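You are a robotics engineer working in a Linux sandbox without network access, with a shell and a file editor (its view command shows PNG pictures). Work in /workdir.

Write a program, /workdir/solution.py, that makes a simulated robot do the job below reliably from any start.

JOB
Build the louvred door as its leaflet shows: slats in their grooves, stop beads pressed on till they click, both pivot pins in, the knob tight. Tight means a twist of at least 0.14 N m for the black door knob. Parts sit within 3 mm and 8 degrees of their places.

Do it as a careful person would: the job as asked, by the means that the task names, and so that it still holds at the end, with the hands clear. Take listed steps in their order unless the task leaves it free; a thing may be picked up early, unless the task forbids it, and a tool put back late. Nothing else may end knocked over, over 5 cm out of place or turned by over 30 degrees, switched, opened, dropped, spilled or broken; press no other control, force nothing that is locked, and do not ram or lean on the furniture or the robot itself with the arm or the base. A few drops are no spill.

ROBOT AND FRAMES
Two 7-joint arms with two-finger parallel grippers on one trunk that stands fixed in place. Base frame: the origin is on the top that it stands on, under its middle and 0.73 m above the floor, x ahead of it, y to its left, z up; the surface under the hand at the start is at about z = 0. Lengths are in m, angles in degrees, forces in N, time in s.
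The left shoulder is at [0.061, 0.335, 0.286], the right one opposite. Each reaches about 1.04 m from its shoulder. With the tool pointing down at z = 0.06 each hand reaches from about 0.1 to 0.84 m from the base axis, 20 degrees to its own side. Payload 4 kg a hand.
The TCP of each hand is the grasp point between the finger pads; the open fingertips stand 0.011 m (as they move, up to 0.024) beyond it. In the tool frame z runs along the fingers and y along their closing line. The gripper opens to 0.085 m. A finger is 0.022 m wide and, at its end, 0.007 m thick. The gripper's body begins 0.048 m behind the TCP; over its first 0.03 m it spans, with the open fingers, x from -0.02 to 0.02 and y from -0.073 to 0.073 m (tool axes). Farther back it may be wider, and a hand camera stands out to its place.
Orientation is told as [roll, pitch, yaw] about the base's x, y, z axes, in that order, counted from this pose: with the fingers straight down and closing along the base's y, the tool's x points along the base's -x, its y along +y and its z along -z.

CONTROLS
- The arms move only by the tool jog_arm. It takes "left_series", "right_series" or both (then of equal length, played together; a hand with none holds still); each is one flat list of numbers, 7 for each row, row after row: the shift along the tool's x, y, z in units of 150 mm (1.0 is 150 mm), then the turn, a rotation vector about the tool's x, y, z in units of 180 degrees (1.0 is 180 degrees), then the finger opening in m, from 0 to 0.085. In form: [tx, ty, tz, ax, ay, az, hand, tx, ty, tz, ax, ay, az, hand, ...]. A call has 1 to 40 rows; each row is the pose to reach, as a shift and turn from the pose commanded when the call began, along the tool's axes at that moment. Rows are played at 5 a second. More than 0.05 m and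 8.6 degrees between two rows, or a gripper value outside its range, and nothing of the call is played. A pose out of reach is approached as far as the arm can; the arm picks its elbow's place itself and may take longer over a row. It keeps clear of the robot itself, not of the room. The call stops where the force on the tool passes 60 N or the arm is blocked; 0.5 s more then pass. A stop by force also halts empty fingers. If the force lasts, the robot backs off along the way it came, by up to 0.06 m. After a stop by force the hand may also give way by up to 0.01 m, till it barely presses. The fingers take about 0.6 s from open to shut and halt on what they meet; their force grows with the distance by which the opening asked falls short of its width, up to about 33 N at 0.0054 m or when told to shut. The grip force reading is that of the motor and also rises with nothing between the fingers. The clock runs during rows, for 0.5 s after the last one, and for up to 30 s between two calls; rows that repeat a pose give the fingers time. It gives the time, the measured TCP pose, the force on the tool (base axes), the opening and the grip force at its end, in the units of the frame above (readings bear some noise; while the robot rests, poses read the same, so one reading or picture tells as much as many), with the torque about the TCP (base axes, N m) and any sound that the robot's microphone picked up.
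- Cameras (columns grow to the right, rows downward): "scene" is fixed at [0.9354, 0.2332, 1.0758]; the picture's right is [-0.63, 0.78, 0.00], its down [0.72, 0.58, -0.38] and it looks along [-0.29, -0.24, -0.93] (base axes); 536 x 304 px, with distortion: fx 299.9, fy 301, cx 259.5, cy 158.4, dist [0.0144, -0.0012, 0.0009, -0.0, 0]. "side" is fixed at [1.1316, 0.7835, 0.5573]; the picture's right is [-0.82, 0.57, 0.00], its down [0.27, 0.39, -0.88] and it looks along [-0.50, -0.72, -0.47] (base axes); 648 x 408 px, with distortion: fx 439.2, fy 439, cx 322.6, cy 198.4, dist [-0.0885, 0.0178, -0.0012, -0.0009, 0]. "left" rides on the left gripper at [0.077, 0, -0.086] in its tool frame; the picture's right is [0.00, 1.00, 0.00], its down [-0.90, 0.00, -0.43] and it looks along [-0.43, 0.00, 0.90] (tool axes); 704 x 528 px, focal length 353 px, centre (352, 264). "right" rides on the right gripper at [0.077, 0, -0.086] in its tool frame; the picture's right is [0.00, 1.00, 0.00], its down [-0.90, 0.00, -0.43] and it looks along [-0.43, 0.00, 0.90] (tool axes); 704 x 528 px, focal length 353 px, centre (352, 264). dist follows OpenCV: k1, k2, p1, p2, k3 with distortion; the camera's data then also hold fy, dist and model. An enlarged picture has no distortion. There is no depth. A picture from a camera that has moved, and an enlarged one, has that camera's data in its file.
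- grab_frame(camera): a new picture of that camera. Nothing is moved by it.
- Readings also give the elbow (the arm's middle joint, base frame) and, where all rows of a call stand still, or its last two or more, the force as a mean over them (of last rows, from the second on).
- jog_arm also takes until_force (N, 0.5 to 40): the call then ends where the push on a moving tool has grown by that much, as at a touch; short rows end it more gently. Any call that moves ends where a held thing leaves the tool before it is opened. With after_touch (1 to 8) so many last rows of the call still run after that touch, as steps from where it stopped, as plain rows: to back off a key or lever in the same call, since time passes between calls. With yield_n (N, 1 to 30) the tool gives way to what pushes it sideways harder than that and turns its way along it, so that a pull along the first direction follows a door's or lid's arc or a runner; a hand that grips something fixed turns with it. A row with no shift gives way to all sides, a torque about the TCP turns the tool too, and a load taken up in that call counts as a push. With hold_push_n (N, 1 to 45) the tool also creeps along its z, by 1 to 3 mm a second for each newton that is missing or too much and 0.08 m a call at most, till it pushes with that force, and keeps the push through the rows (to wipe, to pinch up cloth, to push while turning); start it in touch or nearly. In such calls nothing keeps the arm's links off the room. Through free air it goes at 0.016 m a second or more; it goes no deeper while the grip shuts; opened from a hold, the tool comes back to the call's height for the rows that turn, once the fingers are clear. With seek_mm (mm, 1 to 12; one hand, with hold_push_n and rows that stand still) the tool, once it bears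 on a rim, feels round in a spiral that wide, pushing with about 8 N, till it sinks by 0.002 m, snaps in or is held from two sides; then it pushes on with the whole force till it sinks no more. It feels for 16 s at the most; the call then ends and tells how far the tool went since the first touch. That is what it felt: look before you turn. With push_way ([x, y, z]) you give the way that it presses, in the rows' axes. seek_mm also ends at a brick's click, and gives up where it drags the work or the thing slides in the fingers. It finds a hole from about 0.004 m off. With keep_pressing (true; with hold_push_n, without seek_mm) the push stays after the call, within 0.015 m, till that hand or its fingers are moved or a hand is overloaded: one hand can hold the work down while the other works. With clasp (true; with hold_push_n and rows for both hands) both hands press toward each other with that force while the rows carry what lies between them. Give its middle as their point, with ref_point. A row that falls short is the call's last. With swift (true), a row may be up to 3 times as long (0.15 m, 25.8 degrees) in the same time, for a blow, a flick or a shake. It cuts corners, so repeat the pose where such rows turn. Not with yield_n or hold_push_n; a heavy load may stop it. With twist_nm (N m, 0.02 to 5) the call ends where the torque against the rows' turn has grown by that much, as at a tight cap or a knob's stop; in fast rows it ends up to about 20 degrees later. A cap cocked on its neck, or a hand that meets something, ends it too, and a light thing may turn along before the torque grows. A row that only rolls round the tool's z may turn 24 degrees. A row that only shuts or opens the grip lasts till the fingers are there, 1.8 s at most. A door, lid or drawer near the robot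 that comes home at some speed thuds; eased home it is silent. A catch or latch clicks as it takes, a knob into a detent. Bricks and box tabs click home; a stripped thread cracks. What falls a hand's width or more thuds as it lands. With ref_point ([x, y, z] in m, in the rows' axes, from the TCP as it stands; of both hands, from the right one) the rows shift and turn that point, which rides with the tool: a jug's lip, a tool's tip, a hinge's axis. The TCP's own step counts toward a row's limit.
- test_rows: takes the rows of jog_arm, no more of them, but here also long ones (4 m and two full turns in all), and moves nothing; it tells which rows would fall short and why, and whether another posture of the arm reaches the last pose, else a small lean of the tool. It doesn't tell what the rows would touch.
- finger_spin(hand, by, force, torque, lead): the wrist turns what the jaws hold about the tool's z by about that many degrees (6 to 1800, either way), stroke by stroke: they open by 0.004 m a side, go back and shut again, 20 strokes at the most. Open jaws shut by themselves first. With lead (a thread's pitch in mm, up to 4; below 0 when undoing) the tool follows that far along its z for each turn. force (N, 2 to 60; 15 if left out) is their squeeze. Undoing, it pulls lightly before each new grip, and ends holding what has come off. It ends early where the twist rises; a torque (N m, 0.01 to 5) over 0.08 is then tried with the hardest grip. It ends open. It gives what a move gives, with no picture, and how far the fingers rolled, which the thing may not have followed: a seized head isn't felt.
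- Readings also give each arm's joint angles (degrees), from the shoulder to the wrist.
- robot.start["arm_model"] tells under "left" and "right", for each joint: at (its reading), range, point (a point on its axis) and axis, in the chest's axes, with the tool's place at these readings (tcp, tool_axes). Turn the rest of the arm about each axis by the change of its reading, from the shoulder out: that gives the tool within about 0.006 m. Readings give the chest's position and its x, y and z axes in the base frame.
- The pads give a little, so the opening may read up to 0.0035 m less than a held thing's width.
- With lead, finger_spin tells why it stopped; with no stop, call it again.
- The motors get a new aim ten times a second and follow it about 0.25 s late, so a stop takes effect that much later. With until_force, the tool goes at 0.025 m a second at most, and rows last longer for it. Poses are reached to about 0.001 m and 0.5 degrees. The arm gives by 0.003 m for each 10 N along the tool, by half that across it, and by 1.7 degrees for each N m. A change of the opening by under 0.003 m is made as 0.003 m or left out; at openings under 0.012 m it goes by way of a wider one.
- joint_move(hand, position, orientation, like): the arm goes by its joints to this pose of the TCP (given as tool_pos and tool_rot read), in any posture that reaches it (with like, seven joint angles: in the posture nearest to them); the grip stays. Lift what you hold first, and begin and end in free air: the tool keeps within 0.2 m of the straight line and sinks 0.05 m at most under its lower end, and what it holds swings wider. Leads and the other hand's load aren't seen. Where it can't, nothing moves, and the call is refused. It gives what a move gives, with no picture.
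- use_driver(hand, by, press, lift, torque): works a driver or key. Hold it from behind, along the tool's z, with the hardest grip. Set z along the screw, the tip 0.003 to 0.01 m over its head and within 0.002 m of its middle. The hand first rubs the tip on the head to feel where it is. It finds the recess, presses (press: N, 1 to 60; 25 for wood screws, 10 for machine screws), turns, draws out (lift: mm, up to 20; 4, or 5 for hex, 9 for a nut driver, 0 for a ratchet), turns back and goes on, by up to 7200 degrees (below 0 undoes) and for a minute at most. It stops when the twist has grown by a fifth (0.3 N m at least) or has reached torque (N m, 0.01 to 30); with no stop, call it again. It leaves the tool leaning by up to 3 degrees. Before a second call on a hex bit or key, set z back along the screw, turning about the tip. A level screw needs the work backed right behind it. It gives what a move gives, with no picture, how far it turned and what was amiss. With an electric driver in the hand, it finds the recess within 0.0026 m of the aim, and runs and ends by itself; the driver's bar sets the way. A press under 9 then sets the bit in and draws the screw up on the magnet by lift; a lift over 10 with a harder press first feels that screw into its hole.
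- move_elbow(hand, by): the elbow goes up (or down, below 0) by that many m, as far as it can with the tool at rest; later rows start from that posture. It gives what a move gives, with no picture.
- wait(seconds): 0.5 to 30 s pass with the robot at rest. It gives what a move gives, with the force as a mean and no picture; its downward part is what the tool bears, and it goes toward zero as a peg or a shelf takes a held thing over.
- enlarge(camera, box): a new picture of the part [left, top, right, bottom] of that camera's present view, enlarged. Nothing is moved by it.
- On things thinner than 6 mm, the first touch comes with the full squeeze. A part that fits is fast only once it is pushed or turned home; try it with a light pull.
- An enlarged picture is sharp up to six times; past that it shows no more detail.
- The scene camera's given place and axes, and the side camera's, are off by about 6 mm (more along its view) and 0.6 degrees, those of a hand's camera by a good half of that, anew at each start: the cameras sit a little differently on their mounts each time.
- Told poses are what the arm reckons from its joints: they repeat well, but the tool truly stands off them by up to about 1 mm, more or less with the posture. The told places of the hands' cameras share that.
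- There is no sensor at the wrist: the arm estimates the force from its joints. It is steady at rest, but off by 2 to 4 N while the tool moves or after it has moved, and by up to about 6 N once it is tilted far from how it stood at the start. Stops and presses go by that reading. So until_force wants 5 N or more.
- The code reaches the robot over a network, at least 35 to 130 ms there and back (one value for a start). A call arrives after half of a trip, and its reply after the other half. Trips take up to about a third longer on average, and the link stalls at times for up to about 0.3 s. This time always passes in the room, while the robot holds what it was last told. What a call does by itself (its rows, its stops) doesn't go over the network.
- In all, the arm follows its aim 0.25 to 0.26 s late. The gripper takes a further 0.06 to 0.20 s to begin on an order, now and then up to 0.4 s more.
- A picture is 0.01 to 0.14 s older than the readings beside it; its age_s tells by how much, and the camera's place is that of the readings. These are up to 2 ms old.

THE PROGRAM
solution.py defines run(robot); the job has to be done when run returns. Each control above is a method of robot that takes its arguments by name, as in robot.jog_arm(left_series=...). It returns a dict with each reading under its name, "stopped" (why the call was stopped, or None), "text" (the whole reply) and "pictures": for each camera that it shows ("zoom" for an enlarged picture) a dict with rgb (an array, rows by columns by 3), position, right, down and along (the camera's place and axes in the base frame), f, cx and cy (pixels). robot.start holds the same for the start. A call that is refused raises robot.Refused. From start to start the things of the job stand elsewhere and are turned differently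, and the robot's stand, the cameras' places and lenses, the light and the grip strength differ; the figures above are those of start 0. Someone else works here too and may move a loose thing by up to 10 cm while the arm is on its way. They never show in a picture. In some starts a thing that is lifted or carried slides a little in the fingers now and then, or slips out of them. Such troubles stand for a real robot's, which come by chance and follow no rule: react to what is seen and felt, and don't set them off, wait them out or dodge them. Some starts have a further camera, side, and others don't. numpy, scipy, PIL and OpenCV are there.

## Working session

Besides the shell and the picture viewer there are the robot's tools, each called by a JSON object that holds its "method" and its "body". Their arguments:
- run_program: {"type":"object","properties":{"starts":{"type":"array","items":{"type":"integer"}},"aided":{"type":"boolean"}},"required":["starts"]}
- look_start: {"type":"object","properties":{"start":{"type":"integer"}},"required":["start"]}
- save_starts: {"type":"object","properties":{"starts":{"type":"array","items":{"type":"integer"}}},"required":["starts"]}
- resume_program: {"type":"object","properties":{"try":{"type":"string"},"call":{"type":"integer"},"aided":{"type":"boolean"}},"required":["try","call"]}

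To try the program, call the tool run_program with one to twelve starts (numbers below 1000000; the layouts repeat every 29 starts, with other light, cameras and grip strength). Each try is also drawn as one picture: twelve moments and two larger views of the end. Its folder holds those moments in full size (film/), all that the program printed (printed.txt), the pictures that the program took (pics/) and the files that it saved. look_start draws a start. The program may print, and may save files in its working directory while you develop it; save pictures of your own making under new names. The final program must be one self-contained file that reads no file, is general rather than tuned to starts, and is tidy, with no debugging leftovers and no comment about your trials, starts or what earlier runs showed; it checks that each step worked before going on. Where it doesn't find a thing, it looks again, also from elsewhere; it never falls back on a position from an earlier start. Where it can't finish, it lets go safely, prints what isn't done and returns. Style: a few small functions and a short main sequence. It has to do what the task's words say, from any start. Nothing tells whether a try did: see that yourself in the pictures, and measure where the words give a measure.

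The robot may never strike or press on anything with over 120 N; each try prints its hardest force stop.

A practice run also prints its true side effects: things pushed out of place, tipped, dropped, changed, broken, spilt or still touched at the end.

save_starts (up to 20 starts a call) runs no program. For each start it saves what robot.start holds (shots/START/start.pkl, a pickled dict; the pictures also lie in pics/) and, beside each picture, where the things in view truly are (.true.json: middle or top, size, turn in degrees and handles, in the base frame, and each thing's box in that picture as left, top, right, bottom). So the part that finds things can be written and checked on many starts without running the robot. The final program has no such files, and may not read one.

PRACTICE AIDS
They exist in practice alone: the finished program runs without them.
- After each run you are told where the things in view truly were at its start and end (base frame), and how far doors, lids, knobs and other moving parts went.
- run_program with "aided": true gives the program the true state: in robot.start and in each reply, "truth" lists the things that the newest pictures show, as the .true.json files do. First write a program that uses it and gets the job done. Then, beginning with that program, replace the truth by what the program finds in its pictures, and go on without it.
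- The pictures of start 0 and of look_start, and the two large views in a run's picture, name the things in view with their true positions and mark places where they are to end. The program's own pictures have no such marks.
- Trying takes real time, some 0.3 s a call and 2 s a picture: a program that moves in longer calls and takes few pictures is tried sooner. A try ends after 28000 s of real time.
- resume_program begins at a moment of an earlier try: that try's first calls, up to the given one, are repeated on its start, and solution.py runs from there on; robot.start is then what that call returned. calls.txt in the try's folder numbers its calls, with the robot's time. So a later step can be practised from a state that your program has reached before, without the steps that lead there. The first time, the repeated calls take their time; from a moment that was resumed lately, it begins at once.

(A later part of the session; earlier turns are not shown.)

```bash
cd /workdir && cat dev/p1_core.py && cat dev/fk.py dev/final.py dev/build.sh
```

```text
"""Builds the louvred door: slats, stop beads, pivot pins and knob, in the leaflet's order.

Lengths are in mm and angles in degrees. A pose is a 4 x 4 matrix. A hand's pose is that of
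the point between its shut fingertips. Parts are found by fitting their outlines to pictures.
"""
from dataclasses import dataclass
from itertools import product

import cv2
import numpy as np
from numpy.linalg import inv, norm
from scipy.ndimage import map_coordinates
from scipy.spatial.transform import Rotation

X, Y, Z = np.eye(3)


class Trouble(Exception):
    """A step did not work."""


# ---------------------------------------------------------------- poses

def shift(x=0.0, y=0.0, z=0.0):
    pose = np.eye(4)
    pose[:3, 3] = x, y, z
    return pose


def turn(axis, angle=1.0):
    pose = np.eye(4)
    pose[:3, :3] = Rotation.from_rotvec(np.multiply(axis, angle), degrees=True).as_matrix()
    return pose


def nudge(six):
    """The pose of a shift and a rotation vector."""
    return shift(*six[:3]) @ turn(six[3:6])


def as_six(pose):
    return np.r_[pose[:3, 3], Rotation.from_matrix(pose[:3, :3]).as_rotvec(degrees=True)]


def apply(pose, points):
    return np.asarray(points, float) @ pose[:3, :3].T + pose[:3, 3]


def at_height(pose, z):
    return shift(z=z - pose[2, 3]) @ pose


def down(yaw):
    """Fingers straight down; at yaw 0 they close along y with the camera on the near side."""
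    return turn(Z, yaw) @ turn(Y, 180)


# ---------------------------------------------------------------- shapes, as lists of convex pieces

def box(xs, ys, zs):
    return np.array(list(product(xs, ys, zs)), float)


def lathe(*rings):
    """A round piece about z, from (radius, z) pairs."""
    angles = np.linspace(0, 2 * np.pi, 24, endpoint=False)
    return np.array([(r * np.cos(a), r * np.sin(a), z) for r, z in rings for a in angles])


def gripper_shape(opening):
    pieces = []
    for s in (-1, 1):
        pad = opening / 2
        pieces.append(np.vstack([box((-11, 11), (s * pad, s * (pad + 8)), [0]),
                                 box((-12, 12), (s * pad, s * (pad + 14)), [-38])]))
        pieces.append(np.vstack([box((-14, 14), (s * pad, s * (pad + 31)), [-38]),
                                 box((-20, 20), (s * min(pad, 8), s * 70), [-85])]))
    return pieces


def placed(pose, shape):
    return [apply(pose, piece) for piece in shape]


# The door's axes: origin under its middle at table height, y along the stiles.
BOARD_TOP, DOOR_TOP, BAY_Y = 12, 60, 96
STILE_CUTS = np.linspace(-208, 208, 9)
DOOR = ([box((s * 71, s * 103), ys, (26, DOOR_TOP)) for s in (-1, 1) for ys in zip(STILE_CUTS, STILE_CUTS[1:])]
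        + [box((-71, 71), (y - 16, y + 16), (26, DOOR_TOP)) for y in (-192, 0, 192)])
GROUND = [box((-900, 900), (-900, 900), (-90, 0)), box((-120, 220), (-420, 420), (-90, BOARD_TOP))]
HALF_JIG = ([box((-103, 103), (125, 155), (0, 26)), box((-30, 30), (208, 220), (0, 40)),
             box((-3, 3), (0, 3), (DOOR_TOP, 72))]
            + [box((97, 115), (y - 2, y + 2), (0, 29)) for y in (318, 353)]
            + [box((x - 5, x + 5), (241, 421), (0, 22)) for x in (-85, 25)]
            + [box((s * 103, s * 115), (125, 155), (0, 40)) for s in (-1, 1)]
            + [box((162, 198), (y - 4, y + 4), (0, 19)) for y in (85, 165, 280, 360)]
            + [box((x - 3, x + 3), (y - 3, y + 3), (DOOR_TOP, 69)) for x in (-83, 83) for y in (41, 151)])
FIXTURES = GROUND + DOOR + HALF_JIG + [piece * (1, -1, 1) for piece in HALF_JIG]
# The two pegs under a bead, in the axes of that bead when it is home.
PEGS = [lathe((2.5, -5.5), (2.5, 2), (1.6, 3.5)) + x * X for x in (-55, 55)]


# ---------------------------------------------------------------- pictures

WHITE = 220


def camera_pose(picture):
    axes = np.array([picture[k] for k in ("right", "down", "along")], float).T
    pose = shift(*np.multiply(picture["position"], 1000))
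    pose[:3, :3] = Rotation.from_matrix(axes).as_matrix()
    return pose


class View:
    """A picture with its camera's pose. `blockers` are pieces that hide whatever lies behind them."""

    def __init__(self, picture, pose=None, blockers=(), gain=1.0):
        self.rgb = cv2.GaussianBlur(np.float32(picture["rgb"] * np.asarray(gain)), (0, 0), 0.7)
        self.pose = camera_pose(picture) if pose is None else pose
        self.focal = np.array([picture["f"], picture.get("fy", picture["f"])])
        self.centre = np.array([picture["cx"], picture["cy"]]) - 0.5
        self.dist = np.array(picture.get("dist", np.zeros(5)), float)
        self.size = np.array(self.rgb.shape[1::-1])
        self.blockers = list(blockers)

    def project(self, points):
        """Pixels of points; NaN for those behind the camera."""
        q = apply(inv(self.pose), points)
        xy = q[..., :2] / np.where(q[..., 2:] > 5, q[..., 2:], np.nan)
        k1, k2, _, _, k3 = self.dist
        r2 = np.minimum((xy ** 2).sum(-1, keepdims=True), 2.0)
        return xy * (1 + r2 * (k1 + r2 * (k2 + r2 * k3))) * self.focal + self.centre

    def colours(self, pixels):
        at = np.nan_to_num(np.moveaxis(pixels[..., ::-1], -1, 0), nan=-1.0)
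        return np.stack([map_coordinates(self.rgb[..., c], at, order=1) for c in range(3)], -1)

    def shows(self, pixels, hidden_by=(), margin=2.0):
        """Which pixels lie in the picture, clear of the fingers and of further pieces."""
        clear = ((pixels > margin) & (pixels < self.size - 1 - margin)).all(-1)
        for piece in self.blockers + list(hidden_by):
            clear &= ~within(self.project(piece), pixels, margin)
        return clear


def hull(pixels):
    """Indices of the hull's corners, with each side's unit outward normal."""
    order = cv2.convexHull(pixels.astype(np.float32), returnPoints=False)[:, 0]
    sides = pixels[np.roll(order, -1)] - pixels[order]
    return order, sides[:, ::-1] * (1, -1) / (norm(sides, axis=1, keepdims=True) + 1e-9)


def within(corners, pixels, margin=0.0):
    corners = corners[np.isfinite(corners[:, 0])]
    if len(corners) < 3:
        return np.zeros(pixels.shape[:-1], bool)
    order, normals = hull(corners)
    return (pixels @ normals.T - (corners[order] * normals).sum(1) < margin).all(-1)


def outline(view, shape, pose, spacing, hidden_by=()):
    """Points of a shape on its visible outline, and the outward normals in the picture."""
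    corners = [view.project(apply(pose, piece)) for piece in shape]
    points, normals = [np.zeros((0, 3))], [np.zeros((0, 2))]
    for piece, pixels in zip(shape, corners):
        if np.isfinite(pixels).all():
            order, outward = hull(pixels)
            for a, b, normal in zip(order, np.roll(order, -1), outward):
                count = int(np.clip(np.ceil(norm(pixels[b] - pixels[a]) / spacing), 1, 120))
                points.append(piece[a] + np.outer((np.arange(count) + 0.5) / count, piece[b] - piece[a]))
                normals.append(np.tile(normal, (count, 1)))
    points, normals = np.vstack(points), np.vstack(normals)
    pixels = view.project(apply(pose, points))
    keep = view.shows(pixels, hidden_by, 3.0)
    for others in corners:
        keep &= ~within(others, pixels + 2 * normals)
    return points[keep], normals[keep]


def whiteness(rgb):
    return rgb[..., 2]


def greenness(rgb):
    return rgb @ np.float32([-1.5, 3, -1.5])


def woodiness(rgb):
    return 2 * (rgb[..., 0] - rgb[..., 2])


def greyness(rgb):
    return 200 * rgb[..., 2] / (rgb[..., 0] + 10)


def darkness(rgb):
    return rgb[..., 2] - 2.5 * rgb[..., 0]


def colour_names(rgb):
    """For colours balanced so that the door is WHITE; what is brighter may be overexposed."""
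    red, green, blue = np.minimum(rgb, WHITE).T
    return np.select([red > 1.34 * blue, green < 76, green > 1.04 * red], ["wood", "black", "green"], "white")


def edge_offsets(view, pixels, normals, reach, tint):
    """How far along each normal the tint falls most steeply."""
    steps = np.arange(-reach - 1, reach + 1.01, 0.5)
    line = pixels[:, None] + steps[:, None] * normals[:, None]
    aside = normals[:, None, ::-1] * (1, -1)
    rgb = sum(view.colours(line + k * aside) for k in (-1, 0, 1)) / 3
    fall = tint(rgb[:, :-2]) - tint(rgb[:, 2:])
    steps = steps[1:-1]
    middle = fall[:, 1:-1]
    peaks = (middle >= fall[:, :-2]) & (middle > fall[:, 2:]) & (middle > 3.5)
    score = peaks * np.sqrt(np.abs(middle)) * np.exp(-0.5 * (steps[1:-1] / reach) ** 2)
    best, rows = score.argmax(1) + 1, np.arange(len(pixels))
    a, b, c = (fall[rows, best + k] for k in (-1, 0, 1))
    offsets = steps[best] + 0.25 * (a - c) / np.minimum(a - 2 * b + c, -1e-6)
    return np.where(score.max(1) > 0, offsets, np.nan)


def fit(views, shape, place, spread, reaches, tint, spacing=8, hidden_by=()):
    """Finds the numbers for which the shape at place(numbers) fits the edges in the views.

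    `spread` is how large each number may be, `reaches` the search widths in pixels, round by
    round. Returns the numbers and the share of the outline that lies on an edge.
    """
    spread = np.array(spread, float)
    numbers = np.zeros(len(spread))
    for reach in reaches:
        pose, seen, total = place(numbers), [], 0
        for view in views:
            points, normals = outline(view, shape, pose, spacing, hidden_by)
            pixels = view.project(apply(pose, points))
            offsets = edge_offsets(view, pixels, normals, reach, tint) if len(points) else np.zeros(0)
            found = np.isfinite(offsets)
            seen.append((view, points[found], normals[found], ((pixels * normals).sum(1) + offsets)[found]))
            total += len(points)

        def gaps(scaled):
            pose = place(scaled * spread)
            return np.nan_to_num(np.concatenate([(view.project(apply(pose, points)) * normals).sum(1) - goal
                                                 for view, points, normals, goal in seen]))

        scaled = numbers / spread
        slopes = np.column_stack([gaps(scaled + step) - gaps(scaled - step)
                                  for step in 0.01 * np.eye(len(spread))]) / 0.02
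        gap, change, noise = gaps(scaled), np.zeros(len(spread)), max(0.4, reach / 4)
        for _ in range(15):
            weighted = slopes.T / (noise ** 2 + (gap + slopes @ change) ** 2)
            change = -np.linalg.solve(weighted @ slopes + np.eye(len(spread)), weighted @ gap + scaled)
        numbers = (scaled + change) * spread
    return numbers, (np.abs(gaps(scaled + change)) < max(1.0, reaches[-1] / 2.5)).sum() / max(total, 12)


def locate(views, shape, guess, spread, reaches, tint, **options):
    """The pose of a shape near a guess (`spread`: six numbers in its own axes), and the fit's share."""
    fits = [fit(views, shape, lambda six: guess @ nudge(six), spread, reaches[first:], tint, **options)
            for first in range(max(1, len(reaches) - 2))]
    numbers, share = max(fits, key=lambda result: result[1] - 0.01 * norm(result[0] / spread) ** 2)
    return guess @ nudge(numbers), share


def colours_at(views, points):
    """The colours of those of the points that the views show."""
    return np.vstack([view.colours(pixels)[view.shows(pixels)] for view in views for pixels in [view.project(points)]])


def plan_view(view, origin, z, xs, ys):
    """The picture laid out on a level plane; rows run along x. Also tells what is in view."""
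    pixels = view.project(apply(origin, box(xs, ys, [z]))).reshape(len(xs), len(ys), 2)
    return view.colours(pixels), view.shows(pixels)


# ---------------------------------------------------------------- hands

FINGERTIP = shift(z=24.3)
WRIST, EASY_REACH = 333.8, 715
OPEN = 85
POSTURE = [-30, 25, -25, 85, 10, 75, 5]


class Hand:
    """One arm with its gripper and camera.

    `sign` is 1 on the left and -1 on the right, `door` the door's pose as this arm reckons it
    and `rest` the pose in which it can put down what it holds.
    """

    def __init__(self, robot, side, kit):
        self.robot, self.side, self.sign, self.kit = robot, side, 1 if side == "left" else -1, kit
        self.other = self.door = self.rest = None
        chest = np.array(robot.start["chest axes"]).T
        joint = robot.start["arm_model"][side]["point"][1]
        self.shoulder = 1000 * (robot.start["chest position"] + chest @ joint)
        self.grip, self.heard, self.gain = OPEN, "", 1.0
        self.read(robot.start)
        self.lens = inv(self.pose) @ camera_pose(robot.start["pictures"][side])

    def read(self, reply):
        self.reply = reply
        told = shift(*np.multiply(reply[self.side + "_tool_pos"], 1000))
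        roll, pitch, yaw = reply[self.side + "_tool_rot"]
        self.pose = told @ turn(Z, yaw) @ turn(Y, pitch) @ turn(X, roll) @ down(0) @ FINGERTIP
        self.opening = 1000 * reply[self.side + "_width"]
        self.force = np.array(reply[self.side + "_force"])
        self.heard += " ".join(line for line in reply.get("text", "").splitlines() if line.startswith("heard"))
        return reply

    def strain(self, pose):
        """How far beyond its easy reach the arm has to stretch."""
        return max(0.0, norm(apply(pose, -WRIST * Z) - self.shoulder) - EASY_REACH)

    def reaches(self, pose):
        return self.strain(pose) == 0

    def move(self, *way, step=45, **options):
        """Goes through poses. A number in the way sets the opening, None waits for a row."""
        rows, last = [], self.pose @ inv(FINGERTIP)
        base = last
        for goal in way:
            if np.ndim(goal) == 0:
                self.grip = self.grip if goal is None else goal
                rows.append((last, self.grip))
                continue
            six = as_six(inv(last) @ goal @ inv(FINGERTIP))
            count = max(1, int(np.ceil(max(norm(six[:3]) / step, norm(six[3:]) / 8))))
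            rows += [(last @ nudge(six * (i + 1) / count), self.grip) for i in range(count)]
            last = rows[-1][0]
        for first in range(0, len(rows), 40):
            series = [np.r_[as_six(inv(base) @ pose) / np.repeat([150, 180], 3), grip / 1000]
                      for pose, grip in rows[first:first + 40]]
            base = rows[first:first + 40][-1][0]
            reply = self.robot.jog_arm(**{self.side + "_series": np.ravel(series).tolist()}, **options)
            if self.read(reply)["stopped"]:
                break
        return self.reply

    def go(self, *way, **options):
        """A move through free air, which has to arrive."""
        goal = [pose for pose in way if np.ndim(pose)][-1]
        for _ in range(3):
            if self.move(*way, None, **options)["stopped"]:
                raise Trouble(f"the {self.side} hand was stopped: {self.reply['stopped']}")
            miss = as_six(inv(goal) @ self.pose)
            if norm(miss[:3]) < 2.5 and norm(miss[3:]) < 1.2:
                return
            way = [goal]
        raise Trouble(f"the {self.side} hand fell short of its goal")

    def press(self, way, force, rows=10, **options):
        """Creeps along a direction until it pushes with this force."""
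        way = self.pose[:3, :3].T @ way
        return self.move(*[None] * rows, hold_push_n=force, push_way=way.tolist(), **options)

    def unwind(self, pose):
        """Goes to a pose with the hand turned outward and the elbow up, well inside the joints' ranges."""
        tcp = pose @ inv(FINGERTIP)
        angles = Rotation.from_matrix((pose @ inv(down(0)))[:3, :3]).as_euler("xyz", degrees=True)
        self.read(self.robot.joint_move(hand=self.side, position=(tcp[:3, 3] / 1000).tolist(),
                                        orientation=angles.tolist(), like=POSTURE))

    def raise_elbow(self):
        """The elbow sinks sideways as the hand turns to and fro; it has to stay above the leaflet."""
        if abs(self.reply[self.side + "_joint angles"][2]) > 25:
            before = self.reply[self.side + "_joint angles"]  # DEV
            self.read(self.robot.move_elbow(hand=self.side, by=0.3))
            log('elbow', before, self.reply[self.side + "_joint angles"], self.reply['time'])

    def swing(self, pose):
        """A wide turn through free air, in stages so that the elbow stays up."""
        start, six = self.pose, as_six(inv(self.pose) @ pose)
        stages = 1 + int(norm(six[3:]) / 35)
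        for stage in range(stages):
            self.go(start @ nudge(six * (stage + 1) / stages))
            log('swing', self.side, self.reply[self.side + "_joint angles"], self.reply[self.side + "_elbow"])
            self.raise_elbow()

    def risen(self, z):
        return at_height(self.pose, max(self.pose[2, 3], z))

    def lift(self, z=140):
        """Goes straight up, then turns to the usual attitude."""
        self.go(self.risen(min(z, 95)))
        self.swing(leaning(self, shift(*self.risen(z)[:3, 3]) @ down(180), 0))

    def holds(self):
        return self.grip == 0 and self.opening > 3

    def look(self):
        picture = self.robot.grab_frame(camera=self.side)["pictures"][self.side]
        fingers = [piece for hand in (self, self.other) for piece in placed(hand.pose, gripper_shape(hand.opening))]
        return View(picture, self.pose @ self.lens, fingers, self.gain)


# ---------------------------------------------------------------- finding the door

def spot_door(view):
    """The best match of the white frame in a picture of the table: (score, pose)."""
    xs, ys = np.arange(250, 950, 4.0), np.arange(-560, 560, 4.0)
    x, y = np.abs(np.meshgrid(np.arange(-124, 125, 4), np.arange(-228, 229, 4), indexing="ij"))
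    frame = np.float32((x < 103) & (y < 208) & ((x > 71) | (y > 176) | (y < 16)))
    matches = []
    for yaw in range(-30, 31, 3):
        rgb, seen = plan_view(view, turn(Z, yaw), DOOR_TOP, xs, ys)
        scores = cv2.matchTemplate(whiteness(rgb), frame, cv2.TM_CCOEFF_NORMED)
        scores *= cv2.matchTemplate(np.float32(seen), frame / frame.sum(), cv2.TM_CCORR) > 0.7
        i, j = np.unravel_index(scores.argmax(), scores.shape)
        matches.append((scores[i, j], turn(Z, yaw) @ shift(xs[i] + 124, ys[j] + 228)))
    return max(matches, key=lambda match: match[0])


def find_door(robot, hands):
    """Roughly where the door lies: by the scene camera or else by a hand's camera from above."""
    for hand in hands:
        hand.unwind(shift(480, hand.sign * 450, 330) @ down(180))
    score, door = spot_door(View(robot.grab_frame(camera="scene")["pictures"]["scene"]))
    for hand in hands:
        if score < 0.55:
            aside = hand.pose
            hand.go(shift(480, hand.sign * 60, 380) @ turn(Y, -25) @ down(180))
            score, door = spot_door(hand.look())
            hand.go(aside)
    if score < 0.55:
        raise Trouble("the door frame is not to be seen")
    return door


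def leaning(hand, pose, headroom=45):
    """The pose, leant back about the door's length by as much as the arm's reach needs."""
    for lean in range(0, 45, 2):
        leant = shift(*pose[:3, 3]) @ turn(hand.door[:3, 1], -lean) @ shift(*-pose[:3, 3]) @ pose
        if hand.reaches(shift(z=headroom) @ leant):
            return leant
    raise Trouble(f"a place is out of the {hand.side} arm's reach")


def calibrate(hand, door):
    """Views the bare frame from several sides to learn where it lies, how the camera sits and its colour cast."""
    s, views, hand.door = hand.sign, [], door
    for pose in (shift(20, s * 220, 170) @ down(180),
                 shift(0, s * 150, 170) @ down(s * 90),
                 shift(0, s * 20, 130) @ turn(Y, -30) @ down(180),
                 shift(0, s * 40, 170) @ down(s * 270),
                 shift(0, s * 110, 130) @ turn(X, -s * 35) @ down(180)):
        pose = leaning(hand, door @ pose, 0)
        hand.raise_elbow()
        hand.go(at_height(pose, 190), pose, None)
        views.append(hand.look())
    save('calib_' + hand.side, {str(i): v for i, v in enumerate(views)} | dict(door=door))
    door, _ = locate(views, DOOR, door, (20, 20, 5, 0.01, 0.01, 4), (30, 20, 12), whiteness, spacing=20)
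    told = [view.pose for view in views]

    def place(numbers):
        for view, pose in zip(views, told):
            view.pose = pose @ nudge(numbers[3:])
        return at_height(door, 0) @ shift(*numbers[:2]) @ turn(Z, numbers[2])

    numbers, share = fit(views, DOOR, place, (5, 5, 1, 4, 4, 8, 0.5, 0.5, 0.5), (20, 12, 6, 3, 2), whiteness, spacing=12)
    if share < 0.5:
        raise Trouble(f"the {hand.side} camera does not see the frame clearly")
    hand.lens, hand.door = hand.lens @ nudge(numbers[3:]), place(numbers)
    stiles = apply(hand.door, box((-95, 95), range(-190, 191, 20), [DOOR_TOP]))
    hand.gain = WHITE / np.median(colours_at(views, stiles), axis=0)
    log(hand.side, 'mount', numbers[3:], 'door', as_six(hand.door), share)


def sight_door(hand, views, hidden_by=(), reaches=(10, 5, 2)):
    """The door's pose by pictures close to the work, where the arm's errors are the same."""
    hidden_by = fitted_pieces(hand) + list(hidden_by)
    spread = np.array([1.5, 1.5, 0.4, 0.02, 0.02, 0.1]) * (reaches[0] / 10, reaches[0] / 10, 1, 1, 1, reaches[0] / 10)
    door, share = locate(views, DOOR, hand.door, spread, reaches, whiteness, hidden_by=hidden_by)
    log('door', as_six(inv(hand.door) @ door), share)
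    if share < 0.55 or abs(door[2, 3]) > 1.5:
        return hand.door
    if share > 0.7 and norm(door[:2, 3] - hand.door[:2, 3]) > 2.5:
        yaw = as_six(inv(hand.door) @ door)[5]
        moved = shift(*door[:2, 3]) @ turn(Z, yaw) @ shift(*-hand.door[:2, 3])
        hand.door, hand.other.door = moved @ hand.door, moved @ hand.other.door
    return door


def park(hand):
    pose = hand.door @ shift(-40, hand.sign * 420, 220) @ down(180)
    try:
        hand.lift()
        hand.go(OPEN, pose)
        wound = np.abs(np.subtract(hand.reply[hand.side + "_joint angles"], POSTURE))[3:].max() > 70
    except Trouble:
        hand.move(hand.risen(220))
        wound = True
    log('park', hand.side, hand.reply[hand.side + "_joint angles"], wound)
    if wound:
        hand.unwind(at_height(pose, 300))
exec(open('/workdir/dev/dv.py').read())
s0=pickle.load(open('/workdir/shots/0/start.pkl','rb'))
def fk(side,q):
    m=s0['arm_model'][side]; T=np.eye(4); pts=[]
    for at,p,a,qq in zip(m['at'],m['point'],m['axis'],q):
        p=np.array(p)*1000; pts.append(apply(T,p)); T=T@shift(*p)@turn(a,qq-at)@shift(*-p)
    pts.append(apply(T,np.array(m['tcp'])*1000))
    return np.array(pts)+np.array(s0['chest position'])*1000
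if __name__=='__main__':
    for q in ([-59.3,69.4,-67.4,107.7,-25.7,36.4,103.4],[24.9,80.5,130.7,30.6,-123.5,109.8,-1.1],[26.3,70.2,95.4,35.0,-82.4,109.3,-79.3]):
        print(fk('right',q).round()[[1,3,5,7]].tolist())
    print(s0['arm_model']['right']['range'])
import glob,re,ast
src=''.join(open(f).read() for f in sorted(glob.glob('/workdir/dev/p[1-9]_*.py')))
lines=[l for l in src.splitlines() if not re.match(r'\s*(log|save|keep)\(',l) and '# DEV' not in l]
out='\n'.join(lines).rstrip()+'\n'
ast.parse(out); exec(out,{})
open('/workdir/solution.py','w').write(out); print(len(lines),'lines; longest',max(map(len,lines)))
#!/bin/bash
cd /workdir; cat dev/p[1-9]_*.py dev/hook.py $@ > solution.py; python -c "import ast;ast.parse(open('solution.py').read());exec(open('solution.py').read())" && date
```

```bash
cd /workdir && cat dev/p3_steps.py dev/p4_main.py; cat dev/hook.py
```

```text
# ---------------------------------------------------------------- slats

def slat_grip(hand, home):
    """The hand in the slat's axes: clear of the stud, both ends in view, leaning as far as reach needs."""
    for lean in range(21, 45, 3):
        grip = grip_at(-7 - lean / 2, 6 + lean / 8, lean)
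        if hand.reaches(shift(z=22) @ hand.door @ home @ shift(z=46) @ grip):
            return grip
    raise Trouble("a groove is out of reach")


def slat_ends(view, slat):
    """How much farther out than expected the near and the far end of the slat's top edge are seen."""
    xs, offsets = np.arange(-6, 8, 0.25), []
    for end in (-1, 1):
        pixels = view.project(apply(slat, box(end * (77 + xs), (-0.8, 0, 0.8), [16]))).reshape(-1, 3, 2)
        rgb = view.colours(pixels).mean(1)
        steps = np.abs(rgb[4:] - rgb[:-4]).mean(1)
        first = np.argmax(np.r_[steps[:-4] > 6, True])
        offsets.append(xs[2 + first + steps[first:first + 4].argmax()])
    log('ends', np.array(offsets))
    return np.array(offsets)


def place_slat(hand, spot, stray):
    """The slat goes in with its near end a little ahead, then slides home by its own weight."""
    home = spot.pose
    grip = slat_grip(hand, home)
    held = fetch(hand, SLAT, grip, stray)
    ready = hand.door @ home @ shift(1, 0, 46) @ turn(Y, -3) @ inv(held)
    hand.go(hand.risen(108), shift(z=22) @ ready, ready)
    view = hand.look()
    save(f'ready_{hand.reply["time"]:.0f}', dict(view=view, pose=hand.pose, held=held, door=hand.door))
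    if not hand.holds() or np.abs(slat_ends(view, hand.pose @ held)).max() > 2:
        raise Trouble("a slat slid in the fingers")
    door = sight_door(hand, [view], placed(hand.pose @ held, SLAT.shape))
    beside_rail = home[1, 3] - hand.sign * BAY_Y > 50
    last = 27.6 + 4 * beside_rail - min(apply(inv(held), [(-11, 0, 0), (11, 0, 0)])[:, 2])
    way = [door @ home @ shift(dx, 0, lift) @ turn(Y, -tilt) @ inv(held)
           for dx, lift, tilt in ((1, 37.5, 3), (-2, 36.5, 3), (-2, 31.5, 1.5), (0, last, 0))]
    hand.move(way[0], None, way[1], None, way[2], way[3], None, step=3, until_force=25)
    log('in', as_six(inv(way[3]) @ hand.pose), hand.force)
    if hand.reply["stopped"] or np.abs(slat_ends(hand.look(), hand.pose @ held)).min() > 2:
        hand.go(ready)
        raise Trouble("a slat caught on its grooves")
    hand.move(11, None, None)
    hand.go(door @ home @ shift(z=50) @ grip)


def check_slat(hand, spot):
    home = hand.door @ spot.pose
    pose = home @ turn(X, 22) @ shift(z=70) @ slat_grip(hand, spot.pose)
    hand.go(pose)
    home = home @ turn(X, -1.4)
    view = hand.look()
    found, share = locate([view], SLAT.shape, home, (0.7, 0.5, 3, 0.3, 2, 0.1), (8, 4, 2), whiteness,
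                          spacing=4, hidden_by=fitted_pieces(hand))
    offset = as_six(inv(home) @ found)
    log('home', offset, share)
    save(f'out_{hand.reply["time"]:.0f}', dict(view=view, home=home))
    if share < 0.5 or offset[2] > 5 or abs(offset[4]) > 3:
        raise Trouble("a slat is not home")


# ---------------------------------------------------------------- stop beads

def place_bead(hand, spot, stray):
    """Sets the bead on its two pegs and presses it down."""
    grip = grip_at(0, -3.5)
    home = hand.door @ spot.pose
    above = leaning(hand, home @ shift(z=25) @ grip, 15)
    hand.go(hand.risen(110), 50, shift(z=15) @ above, above)
    found, share = locate([hand.look()], PEGS, home, (2, 2, 0.4, 0.02, 0.02, 0.3), (8, 4, 2), woodiness, spacing=2)
    log('pegs', as_six(inv(home) @ found), share)
    home = found if share > 0.4 else home
    held = fetch(hand, BEAD, grip, stray)
    hand.go(hand.risen(92), home @ shift(z=28) @ inv(held), home @ shift(z=18) @ inv(held))
    held, _ = see_held(hand, BEAD, held, (3, 2, 3, 6, 4, 0.5))
    hand.go(home @ shift(z=11) @ inv(held), step=3)
    hand.heard = ""
    hand.press(-Z, 7, 8)
    log('light', as_six(inv(home) @ hand.pose @ held), hand.force, hand.heard)
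    if (inv(home) @ hand.pose @ held)[2, 3] > 4.5:
        hand.press(-Z, 25, 3, seek_mm=3)
    elif "snap" not in hand.heard:
        hand.press(-Z, 28)
    log('pressed', as_six(inv(home) @ hand.pose @ held), hand.force, hand.heard)
    hand.move(38, None)
    hand.go(shift(z=30) @ hand.pose)


def check_bead(hand, spot):
    """Presses the bead with the fingertips if it has not clicked, and sees that it lies flat."""
    home = hand.door @ spot.pose
    top = leaning(hand, home @ grip_at(0, 5.5), 25)
    clicked, hand.heard = "snap" in hand.heard, ""
    for pressed in (False, True):
        hand.go(50, shift(z=25) @ top)
        found, share = locate([hand.look()], BEAD.shape, home, (1.5, 1.5, 3, 3, 3, 0.5), (12, 6, 2), greenness, spacing=5)
        offset = as_six(inv(home) @ found)
        log('lies', offset, share, clicked, hand.heard)
        if share < 0.6 or norm(offset[:2]) > 4:
            break
        if (clicked or pressed) and offset[2] < 3.5 and abs(offset[4]) < 1.2:
            return
        if not pressed:
            hand.go(0, None, None, shift(z=12) @ top)
            hand.press(-Z, 45, 15)
            hand.go(shift(z=25) @ top)
    raise Trouble("a stop bead is not home")


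# ---------------------------------------------------------------- pivot pins

def place_pin(hand, spot, stray):
    """Starts the pin in its hole; the fingers leave no room to push it all the way."""
    held = fetch(hand, PIN, grip_at(-1.5, -6), stray)
    ready = hand.door @ spot.pose @ shift(-40) @ inv(held)
    hand.go(hand.risen(50), at_height(ready, max(hand.pose[2, 3], ready[2, 3])), ready)
    seen, view = see_held(hand, PIN, held, (1.5, 0.3, 1.5, 0.01, 8, 1))
    home = sight_door(hand, [view]) @ spot.pose
    if abs(apply(inv(held) @ seen, 26 * X)[2]) > 4:
        hand.rest, held = hand.rest @ held @ inv(seen), seen
    hand.go(home @ shift(-28) @ inv(held), step=6)
    hand.move(home @ shift(-8.5) @ inv(held), None, step=2, until_force=8)
    log('in', as_six(inv(home) @ hand.pose @ held), hand.force)
    if (inv(home) @ hand.pose @ held)[0, 3] < -14:
        hand.press(home[:3, 0], 7, 3, seek_mm=4)
        log('sought', as_six(inv(home) @ hand.pose @ held), hand.force)
    if (inv(home) @ hand.pose @ held)[0, 3] < -16:
        hand.go(ready)
        raise Trouble("a pivot pin met the rim of its hole")
    hand.move(30, None)
    hand.go(shift(z=25) @ hand.pose)


def looks_like_pin(view, pin):
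    """Whether collar and spindle are both greyer than the wood below."""
    collar, spindle = box((-1, 0, 1), (-7.5, -6.5, 6.5, 7.5), [0]), box(range(-16, -6, 2), (-2, 0, 2), [0])
    colours = [colours_at([view], apply(pin, points)) for points in (collar, spindle)]
    return all(len(rgb) and np.median(greyness(rgb)) > 122 for rgb in colours)


def pin_gap(hand, spot):
    """How far the pin's collar stands off the door."""
    hand.go(hand.risen(70), 60, leaning(hand, hand.door @ spot.pose @ grip_at(-85, 30), 0))
    view = hand.look()
    home = sight_door(hand, [view]) @ spot.pose
    fits = [locate([view], PIN.shape[1:], home @ shift(-gap), (3, 0.5, 0.5, 0.01, 0.5, 0.5), (6, 3, 2), whiteness, spacing=3)
            for gap in range(0, 19, 3)]
    found, share = max([result for result in fits if looks_like_pin(view, result[0])],
                       key=lambda result: result[1], default=(home, 0))
    log('pin', as_six(inv(home) @ found), share)
    save(f'pin_{hand.reply["time"]:.0f}', dict(view=view, home=home, found=found))
    if share < 0.2:
        spot.filled = False
        raise Trouble("a pivot pin is not in its hole")
    return -(inv(home) @ found)[0, 3]


def push_pins(homes, gaps, beyond):
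    """Grips both spindles and pushes at once. The arms give, so they aim `beyond` the end and ease off again."""
    series = {}
    for hand, spot in homes.items():
        home, gap = hand.door @ spot.pose, gaps[hand]
        spindle = leaning(hand, home @ grip_at(-15.5 - gap, -6), 25)
        hand.raise_elbow()
        hand.go(26, shift(z=30) @ spindle, shift(z=12) @ spindle)
        hand.go(spindle, step=6, until_force=12)
        inward = hand.pose[:3, :3].T @ home[:3, 0] / 150
        depths = np.interp(range(31), (2, 16, 21, 26), (0, gap + beyond, gap + beyond, gap + 3))
        series[hand.side + "_series"] = [n for row, depth in enumerate(depths)
                                         for n in (*inward * depth, 0, 0, 0, 0.026 * (row > 28))]
    starts = {hand: hand.pose for hand in homes}
    reply = hand.robot.jog_arm(**series)
    for hand in homes:
        hand.read(reply)
    log('pushed', [as_six(inv(hand.door @ spot.pose) @ hand.pose)[:3] for hand, spot in homes.items()], [hand.force for hand in homes], [hand.opening for hand in homes], hand.heard, reply['stopped'])
    for hand in homes:
        hand.move(26, None)
    for hand, start in starts.items():
        hand.go(start, shift(z=35) @ start)


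def press_pins(hands):
    """Pushes the two pins home against each other, since the jig slides under a push from one side."""
    homes = {hand: next(spot for spot in spots(hand, PIN) if spot.in_door) for hand in hands}
    for allowed, beyond in ((1.1, 13), (1.4, 13), (1.9, 20), (2.4, None)):
        gaps = {hand: pin_gap(hand, spot) for hand, spot in homes.items()}
        if max(gaps.values()) < allowed:
            return
        if beyond is None:
            raise Trouble("a pivot pin is not home")
        push_pins(homes, gaps, beyond)


# ---------------------------------------------------------------- knob

def find_knob(hands, last_seen):
    """Looks where the knob was last seen, then over the whole jig."""
    x, y, _ = (inv(hands[0].door) @ last_seen)[:3, 3]
    near, far = hands if y > 0 else hands[::-1]
    for place, hand in [((x, abs(y)), near), *product(WHERE_TO_LOOK[KNOB], (far, near))]:
        knob = search(hand, KNOB, [place])
        park(hand)
        if knob is not None:
            upright = min(KNOB.lies[:2], key=lambda lie: norm(lie[:3, 2] - knob[:3, 2]))
            last_seen[:] = shift(*knob[:3, 3]) @ upright if norm(upright[:3, 2] - knob[:3, 2]) < 0.3 else knob
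            return last_seen.copy()
    raise Trouble("the knob is not to be seen")


def pick_knob(hands, knob):
    for hand in sorted(hands, key=lambda hand: norm(knob[:3, 3] - hand.shoulder)):
        grip = choose_grip(hand, KNOB, knob, KNOB.grips)
        if grip is not None:
            held = pick(hand, KNOB, knob, grip)
            hand.lift()
            return hand, held
    raise Trouble("the knob cannot be gripped")


def lay_knob_aside(hand, held, last_seen):
    """Puts the knob down in an emptied rack; one that lies on its side gets its crown turned outward."""
    knob = hand.rest @ held
    height = knob[2, 3] - apply(knob, np.vstack(KNOB.shape))[:, 2].min()
    goal = apply(hand.door, (-30, hand.sign * 330, BOARD_TOP + height))
    rests = [shift(*goal) @ turn(Z, yaw) @ shift(*-knob[:3, 3]) @ hand.rest for yaw in range(-120, 121, 15)]
    hand.rest = max((rest for rest in rests if rest[0, 0] > -0.7),
                    key=lambda rest: (rest @ held)[:2, 2] @ (-0.3, hand.sign) + 0.2 * rest[0, 0])
    hand.swing(at_height(hand.rest, 140))
    put_down(hand)
    last_seen[:3, 3] = goal


def clear_knob_away(hands, last_seen):
    """Moves the knob if it stands where the fingers need room for a bead or a pin."""
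    knob = find_knob(hands, last_seen)
    x, y, _ = (inv(hands[0].door) @ knob)[:3, 3]
    if min(np.hypot(x - a, abs(y) - b) for a, b in ((180, 125), (180, 320), (95, 235), (100, 280), (105, 335))) < 62:
        hand, held = pick_knob(hands, knob)
        lay_knob_aside(hand, held, last_seen)
        park(hand)


def turn_knob_over(hand, held):
    """Passes the knob, held by its stem, to the other hand. Returns its pose in that hand."""
    middle, _ = meeting(hand)
    knob = middle @ turn(Y, 90)
    taken = grip_at(0, -1) @ turn(Z, 180)
    hand.other.move(54)
    hand.other.swing(knob @ taken @ shift(z=-130))
    offer = max((knob @ turned @ inv(held) for turned in KNOB.turns), key=lambda pose: pose[0, 0])
    hand.go(shift(0, hand.sign * 100) @ shift(*middle[:3, 3]) @ down(180))
    hand.swing(offer)
    take_over(hand, knob @ taken)
    park(hand)
    hand.other.lift()
    return inv(taken)


def start_knob(hands, knob, last_seen):
    """Sets the knob on the stud."""
    hand, held = pick_knob(hands, knob)
    if -0.36 < held[2, 2] < 0.66:
        lay_knob_aside(hand, held, last_seen)
        raise Trouble("the knob had to be laid down for a better grip")
    if held[2, 2] > 0:
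        hand, held = hand.other, turn_knob_over(hand, held)
    home = hand.door @ spots(hand, KNOB)[0].pose
    grip = choose_grip(hand, KNOB, home @ shift(z=7), [(inv(held), 0)], steepest=80)
    if grip is None:
        raise Trouble("the stud is out of reach")
    home = home @ grip @ held
    hand.rest = shift(*apply(hand.door, (-30, hand.sign * 330, BOARD_TOP + 16)) - home[:3, 3]) @ home @ inv(held)
    hand.swing(at_height(home @ inv(held), 130))
    hand.go(home @ shift(z=24) @ inv(held))
    seen, view = see_held(hand, KNOB, held, (2, 1, 2, 3, 3, 0.01))
    home = sight_door(hand, [view], placed(hand.pose @ seen, KNOB.shape)) @ inv(hand.door) @ home
    held = held @ shift(*(inv(held) @ seen)[:3, 3])
    hand.go(home @ shift(z=16) @ inv(held), step=4)
    hand.press(-Z, 6, 8)
    log('on', as_six(inv(home) @ hand.pose @ held), hand.force)
    if (inv(home) @ hand.pose @ held)[2, 3] > 7:
        hand.press(-Z, 8, 3, seek_mm=4)
        log('on', as_six(inv(home) @ hand.pose @ held), hand.force)
    if (inv(home) @ hand.pose @ held)[2, 3] > 7:
        raise Trouble("the knob does not go on the stud")
    hand.move(46, None, None)
    hand.go(hand.pose @ shift(z=-40))
    park(hand)


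def sight_knob(hand):
    """The pose of the knob on its stud, by a picture from above."""
    home = hand.door @ spots(hand, KNOB)[0].pose
    hand.go(46, shift(*home[:3, 3]) @ grip_at(0, 35))
    view = hand.look()
    knob, share = locate([view], KNOB.shape, home @ shift(z=2), (1, 1, 2, 1, 1, 0.01), (10, 5, 2), darkness, spacing=3)
    crown = colour_names(colours_at([view], apply(knob, lathe((5, 16), (10, 16)))))
    log('knob', as_six(inv(home) @ knob), share)
    save(f'stud_{hand.reply["time"]:.0f}', dict(view=view, home=home, found=knob))
    if share < 0.4 or (crown == "black").sum() <= 0.7 * len(crown):
        raise Trouble("the knob is not on the stud")
    return sight_door(hand, [view], placed(knob, KNOB.shape)) @ spots(hand, KNOB)[0].pose


def fit_knob(hands, last_seen):
    """Screws the knob tight, after setting it on the stud unless it is there already."""
    stud = hands[0].door @ spots(hands[0], KNOB)[0].pose
    knob = find_knob(hands, last_seen)
    if norm(knob[:3, 3] - stud[:3, 3]) > 9 or knob[2, 2] < 0.9:
        start_knob(hands, knob, last_seen)
    last_seen[:] = stud
    hand = min(hands, key=lambda hand: norm(stud[:3, 3] - hand.shoulder))
    home = sight_knob(hand)
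< truncated lines 319-325 >
...ply["stopped"] or "")
    hand.go(46, None, shift(z=35) @ hand.pose)
    sight_knob(hand)
    if not tight:
        raise Trouble("the knob does not get tight")
    spots(hand, KNOB)[0].filled = True


# ---------------------------------------------------------------- the job

KNOB_TORQUE = 0.22
WHERE_TO_LOOK = {SLAT: [(0, 230), (0, 100), (0, 380), (160, 230)],
                 BEAD: [(130, 180), (0, 100), (170, 330), (0, 330), (170, 0)],
                 PIN: [(100, 300), (180, 380), (-20, 330), (160, 130)],
                 KNOB: [(160, 200), (170, 40), (0, 360), (0, 130), (330, 130), (200, 400)]}


def stand_clear(hands):
    """Puts down what the hands hold and takes them out of the way."""
    for hand in sorted(hands, key=Hand.holds):
        try:
            if hand.holds() and hand.other.holds():
                hand.move(hand.opening + 20, None, None, hand.pose @ shift(z=-60))
            elif hand.holds():
                hand.lift()
                put_down(hand)
            park(hand)
        except Trouble:
            hand.move(min(hand.opening + 12, OPEN), None, None, hand.risen(160))


def insist(hands, step, *args, tries=8):
    for left_over in reversed(range(tries)):
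        try:
            log('==', step.__name__, [getattr(a, 'side', getattr(a, 'name', '')) for a in args], max(h.reply['time'] for h in hands))
            return step(*args)
        except Trouble as trouble:
            if not left_over:
                raise
            print(f"{trouble}; trying again")
            stand_clear(hands)


def fit_next(hand, kind, place, check):
    """Fits one more part of a kind on this hand's side, after finding any that went astray."""
    hand.raise_elbow()
    own = spots(hand, kind)
    goal, stray = next(spot for spot in own if spot.in_door and not spot.filled), None
    if sum(spot.filled for spot in own) < len(own) / 2:
        stray = search(hand, kind, WHERE_TO_LOOK[kind])
    spot, offset = (None, None) if stray is None else spot_of(hand, kind, stray)
    if spot is None:
        place(hand, goal, stray)
    elif spot.in_door:
        goal = spot
    else:
        spot.pose, spot.filled = spot.pose @ shift(*offset[:2]) @ turn(Z, offset[5]), True
        place(hand, goal, None)
    check(hand, goal)
    goal.filled = True


def fit_all(hands, kind, place, check):
    for hand in hands:
        while not all(spot.filled for spot in spots(hand, kind) if spot.in_door):
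            insist(hands, fit_next, hand, kind, place, check)
        park(hand)


def fit_pins(hands):
    fit_all(hands, PIN, place_pin, pin_gap)
    press_pins(hands)


def build(robot, hands):
    door = find_door(robot, hands)
    for hand in hands:
        calibrate(hand, door)
        park(hand)
    keep(hands, 'calibrated')
    fit_all(hands, SLAT, place_slat, check_slat)
    keep(hands, 'slats')
    knob = hands[0].door @ shift(170, 80)
    insist(hands, clear_knob_away, hands, knob)
    fit_all(hands, BEAD, place_bead, check_bead)
    keep(hands, 'beads')
    insist(hands, fit_pins, hands, tries=3)
    stand_clear(hands)
    keep(hands, 'pins')
    insist(hands, fit_knob, hands, knob)
    insist(hands, fit_pins, hands, tries=3)     # they sit loosely and may work out while the knob is turned


def run(robot):
    kit = lay_out_kit()
    left, right = hands = Hand(robot, "left", kit), Hand(robot, "right", kit)
    left.other, right.other = right, left
    try:
        build(robot, hands)
        print("The door is built.")
    except (Trouble, robot.Refused) as trouble:
        missing = [spot.kind.name for spot in kit if spot.in_door and not spot.filled]
        print(f"Not finished: {trouble}. Not fitted:", {name: missing.count(name) for name in missing})
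    if left.door is not None and right.door is not None:
        stand_clear(hands)


import pickle, time as _time
np.set_printoptions(precision=2, suppress=True, linewidth=200)
def log(*a): print(*[round(float(v), 2) if isinstance(v, (float, np.floating)) else v for v in a])
def save(name, d):
    d = dict(d)
    for k, v in d.items():
        if isinstance(v, View):
            d[k] = dict(v.__dict__); d[k]['rgb'] = v.rgb.astype(np.float16)
    pickle.dump(d, open(name + '.pkl', 'wb'))
_move = Hand.move
def _logged(self, *way, **kw):
    r = _move(self, *way, **kw)
    extra = [l for l in r['text'].split('\n') if not l.startswith(('left_', 'right_', 'time', 'chest', 'hardest press', 'left joints', 'right joints', 'stops so far', 'heard: snap'))]
    if extra or r['stopped']: print('   !', self.side, r['time'], extra, self.force, r[self.side + '_joint angles'])
    return r
Hand.move = _logged
def keep(hands, name='state'):
    print('KEEP', name, max(h.reply['time'] for h in hands))
    pickle.dump([(h.lens, h.door, h.grip, [s.filled for s in h.kit], h.gain) for h in hands], open(name + '.pkl', 'wb'))
def restore(robot, path):
    st = pickle.load(open(path, 'rb')); s0 = pickle.load(open('/workdir/shots/0/start.pkl', 'rb'))
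    robot.start.setdefault('arm_model', s0['arm_model'])
    robot.start['pictures'] = {**s0['pictures'], **robot.start.get('pictures', {})}
    kit = lay_out_kit()
    hands = [Hand(robot, 'left', kit), Hand(robot, 'right', kit)]
    hands[0].other, hands[1].other = hands[1], hands[0]
    for h, s in zip(hands, st): h.lens, h.door, h.grip = s[:3]; h.gain = s[4]
    for spot, f in zip(kit, st[0][3]): spot.filled = f
    return hands
_run = run
def run(robot):
    import sys, io
    out, sys.stdout = sys.stdout, open('log.txt', 'w', buffering=1)
    try: _run(robot)
    finally:
        sys.stdout = out
        print(''.join(l for l in open('log.txt') if l.startswith(('The door', 'Not fin', 'GAVE'))))
```

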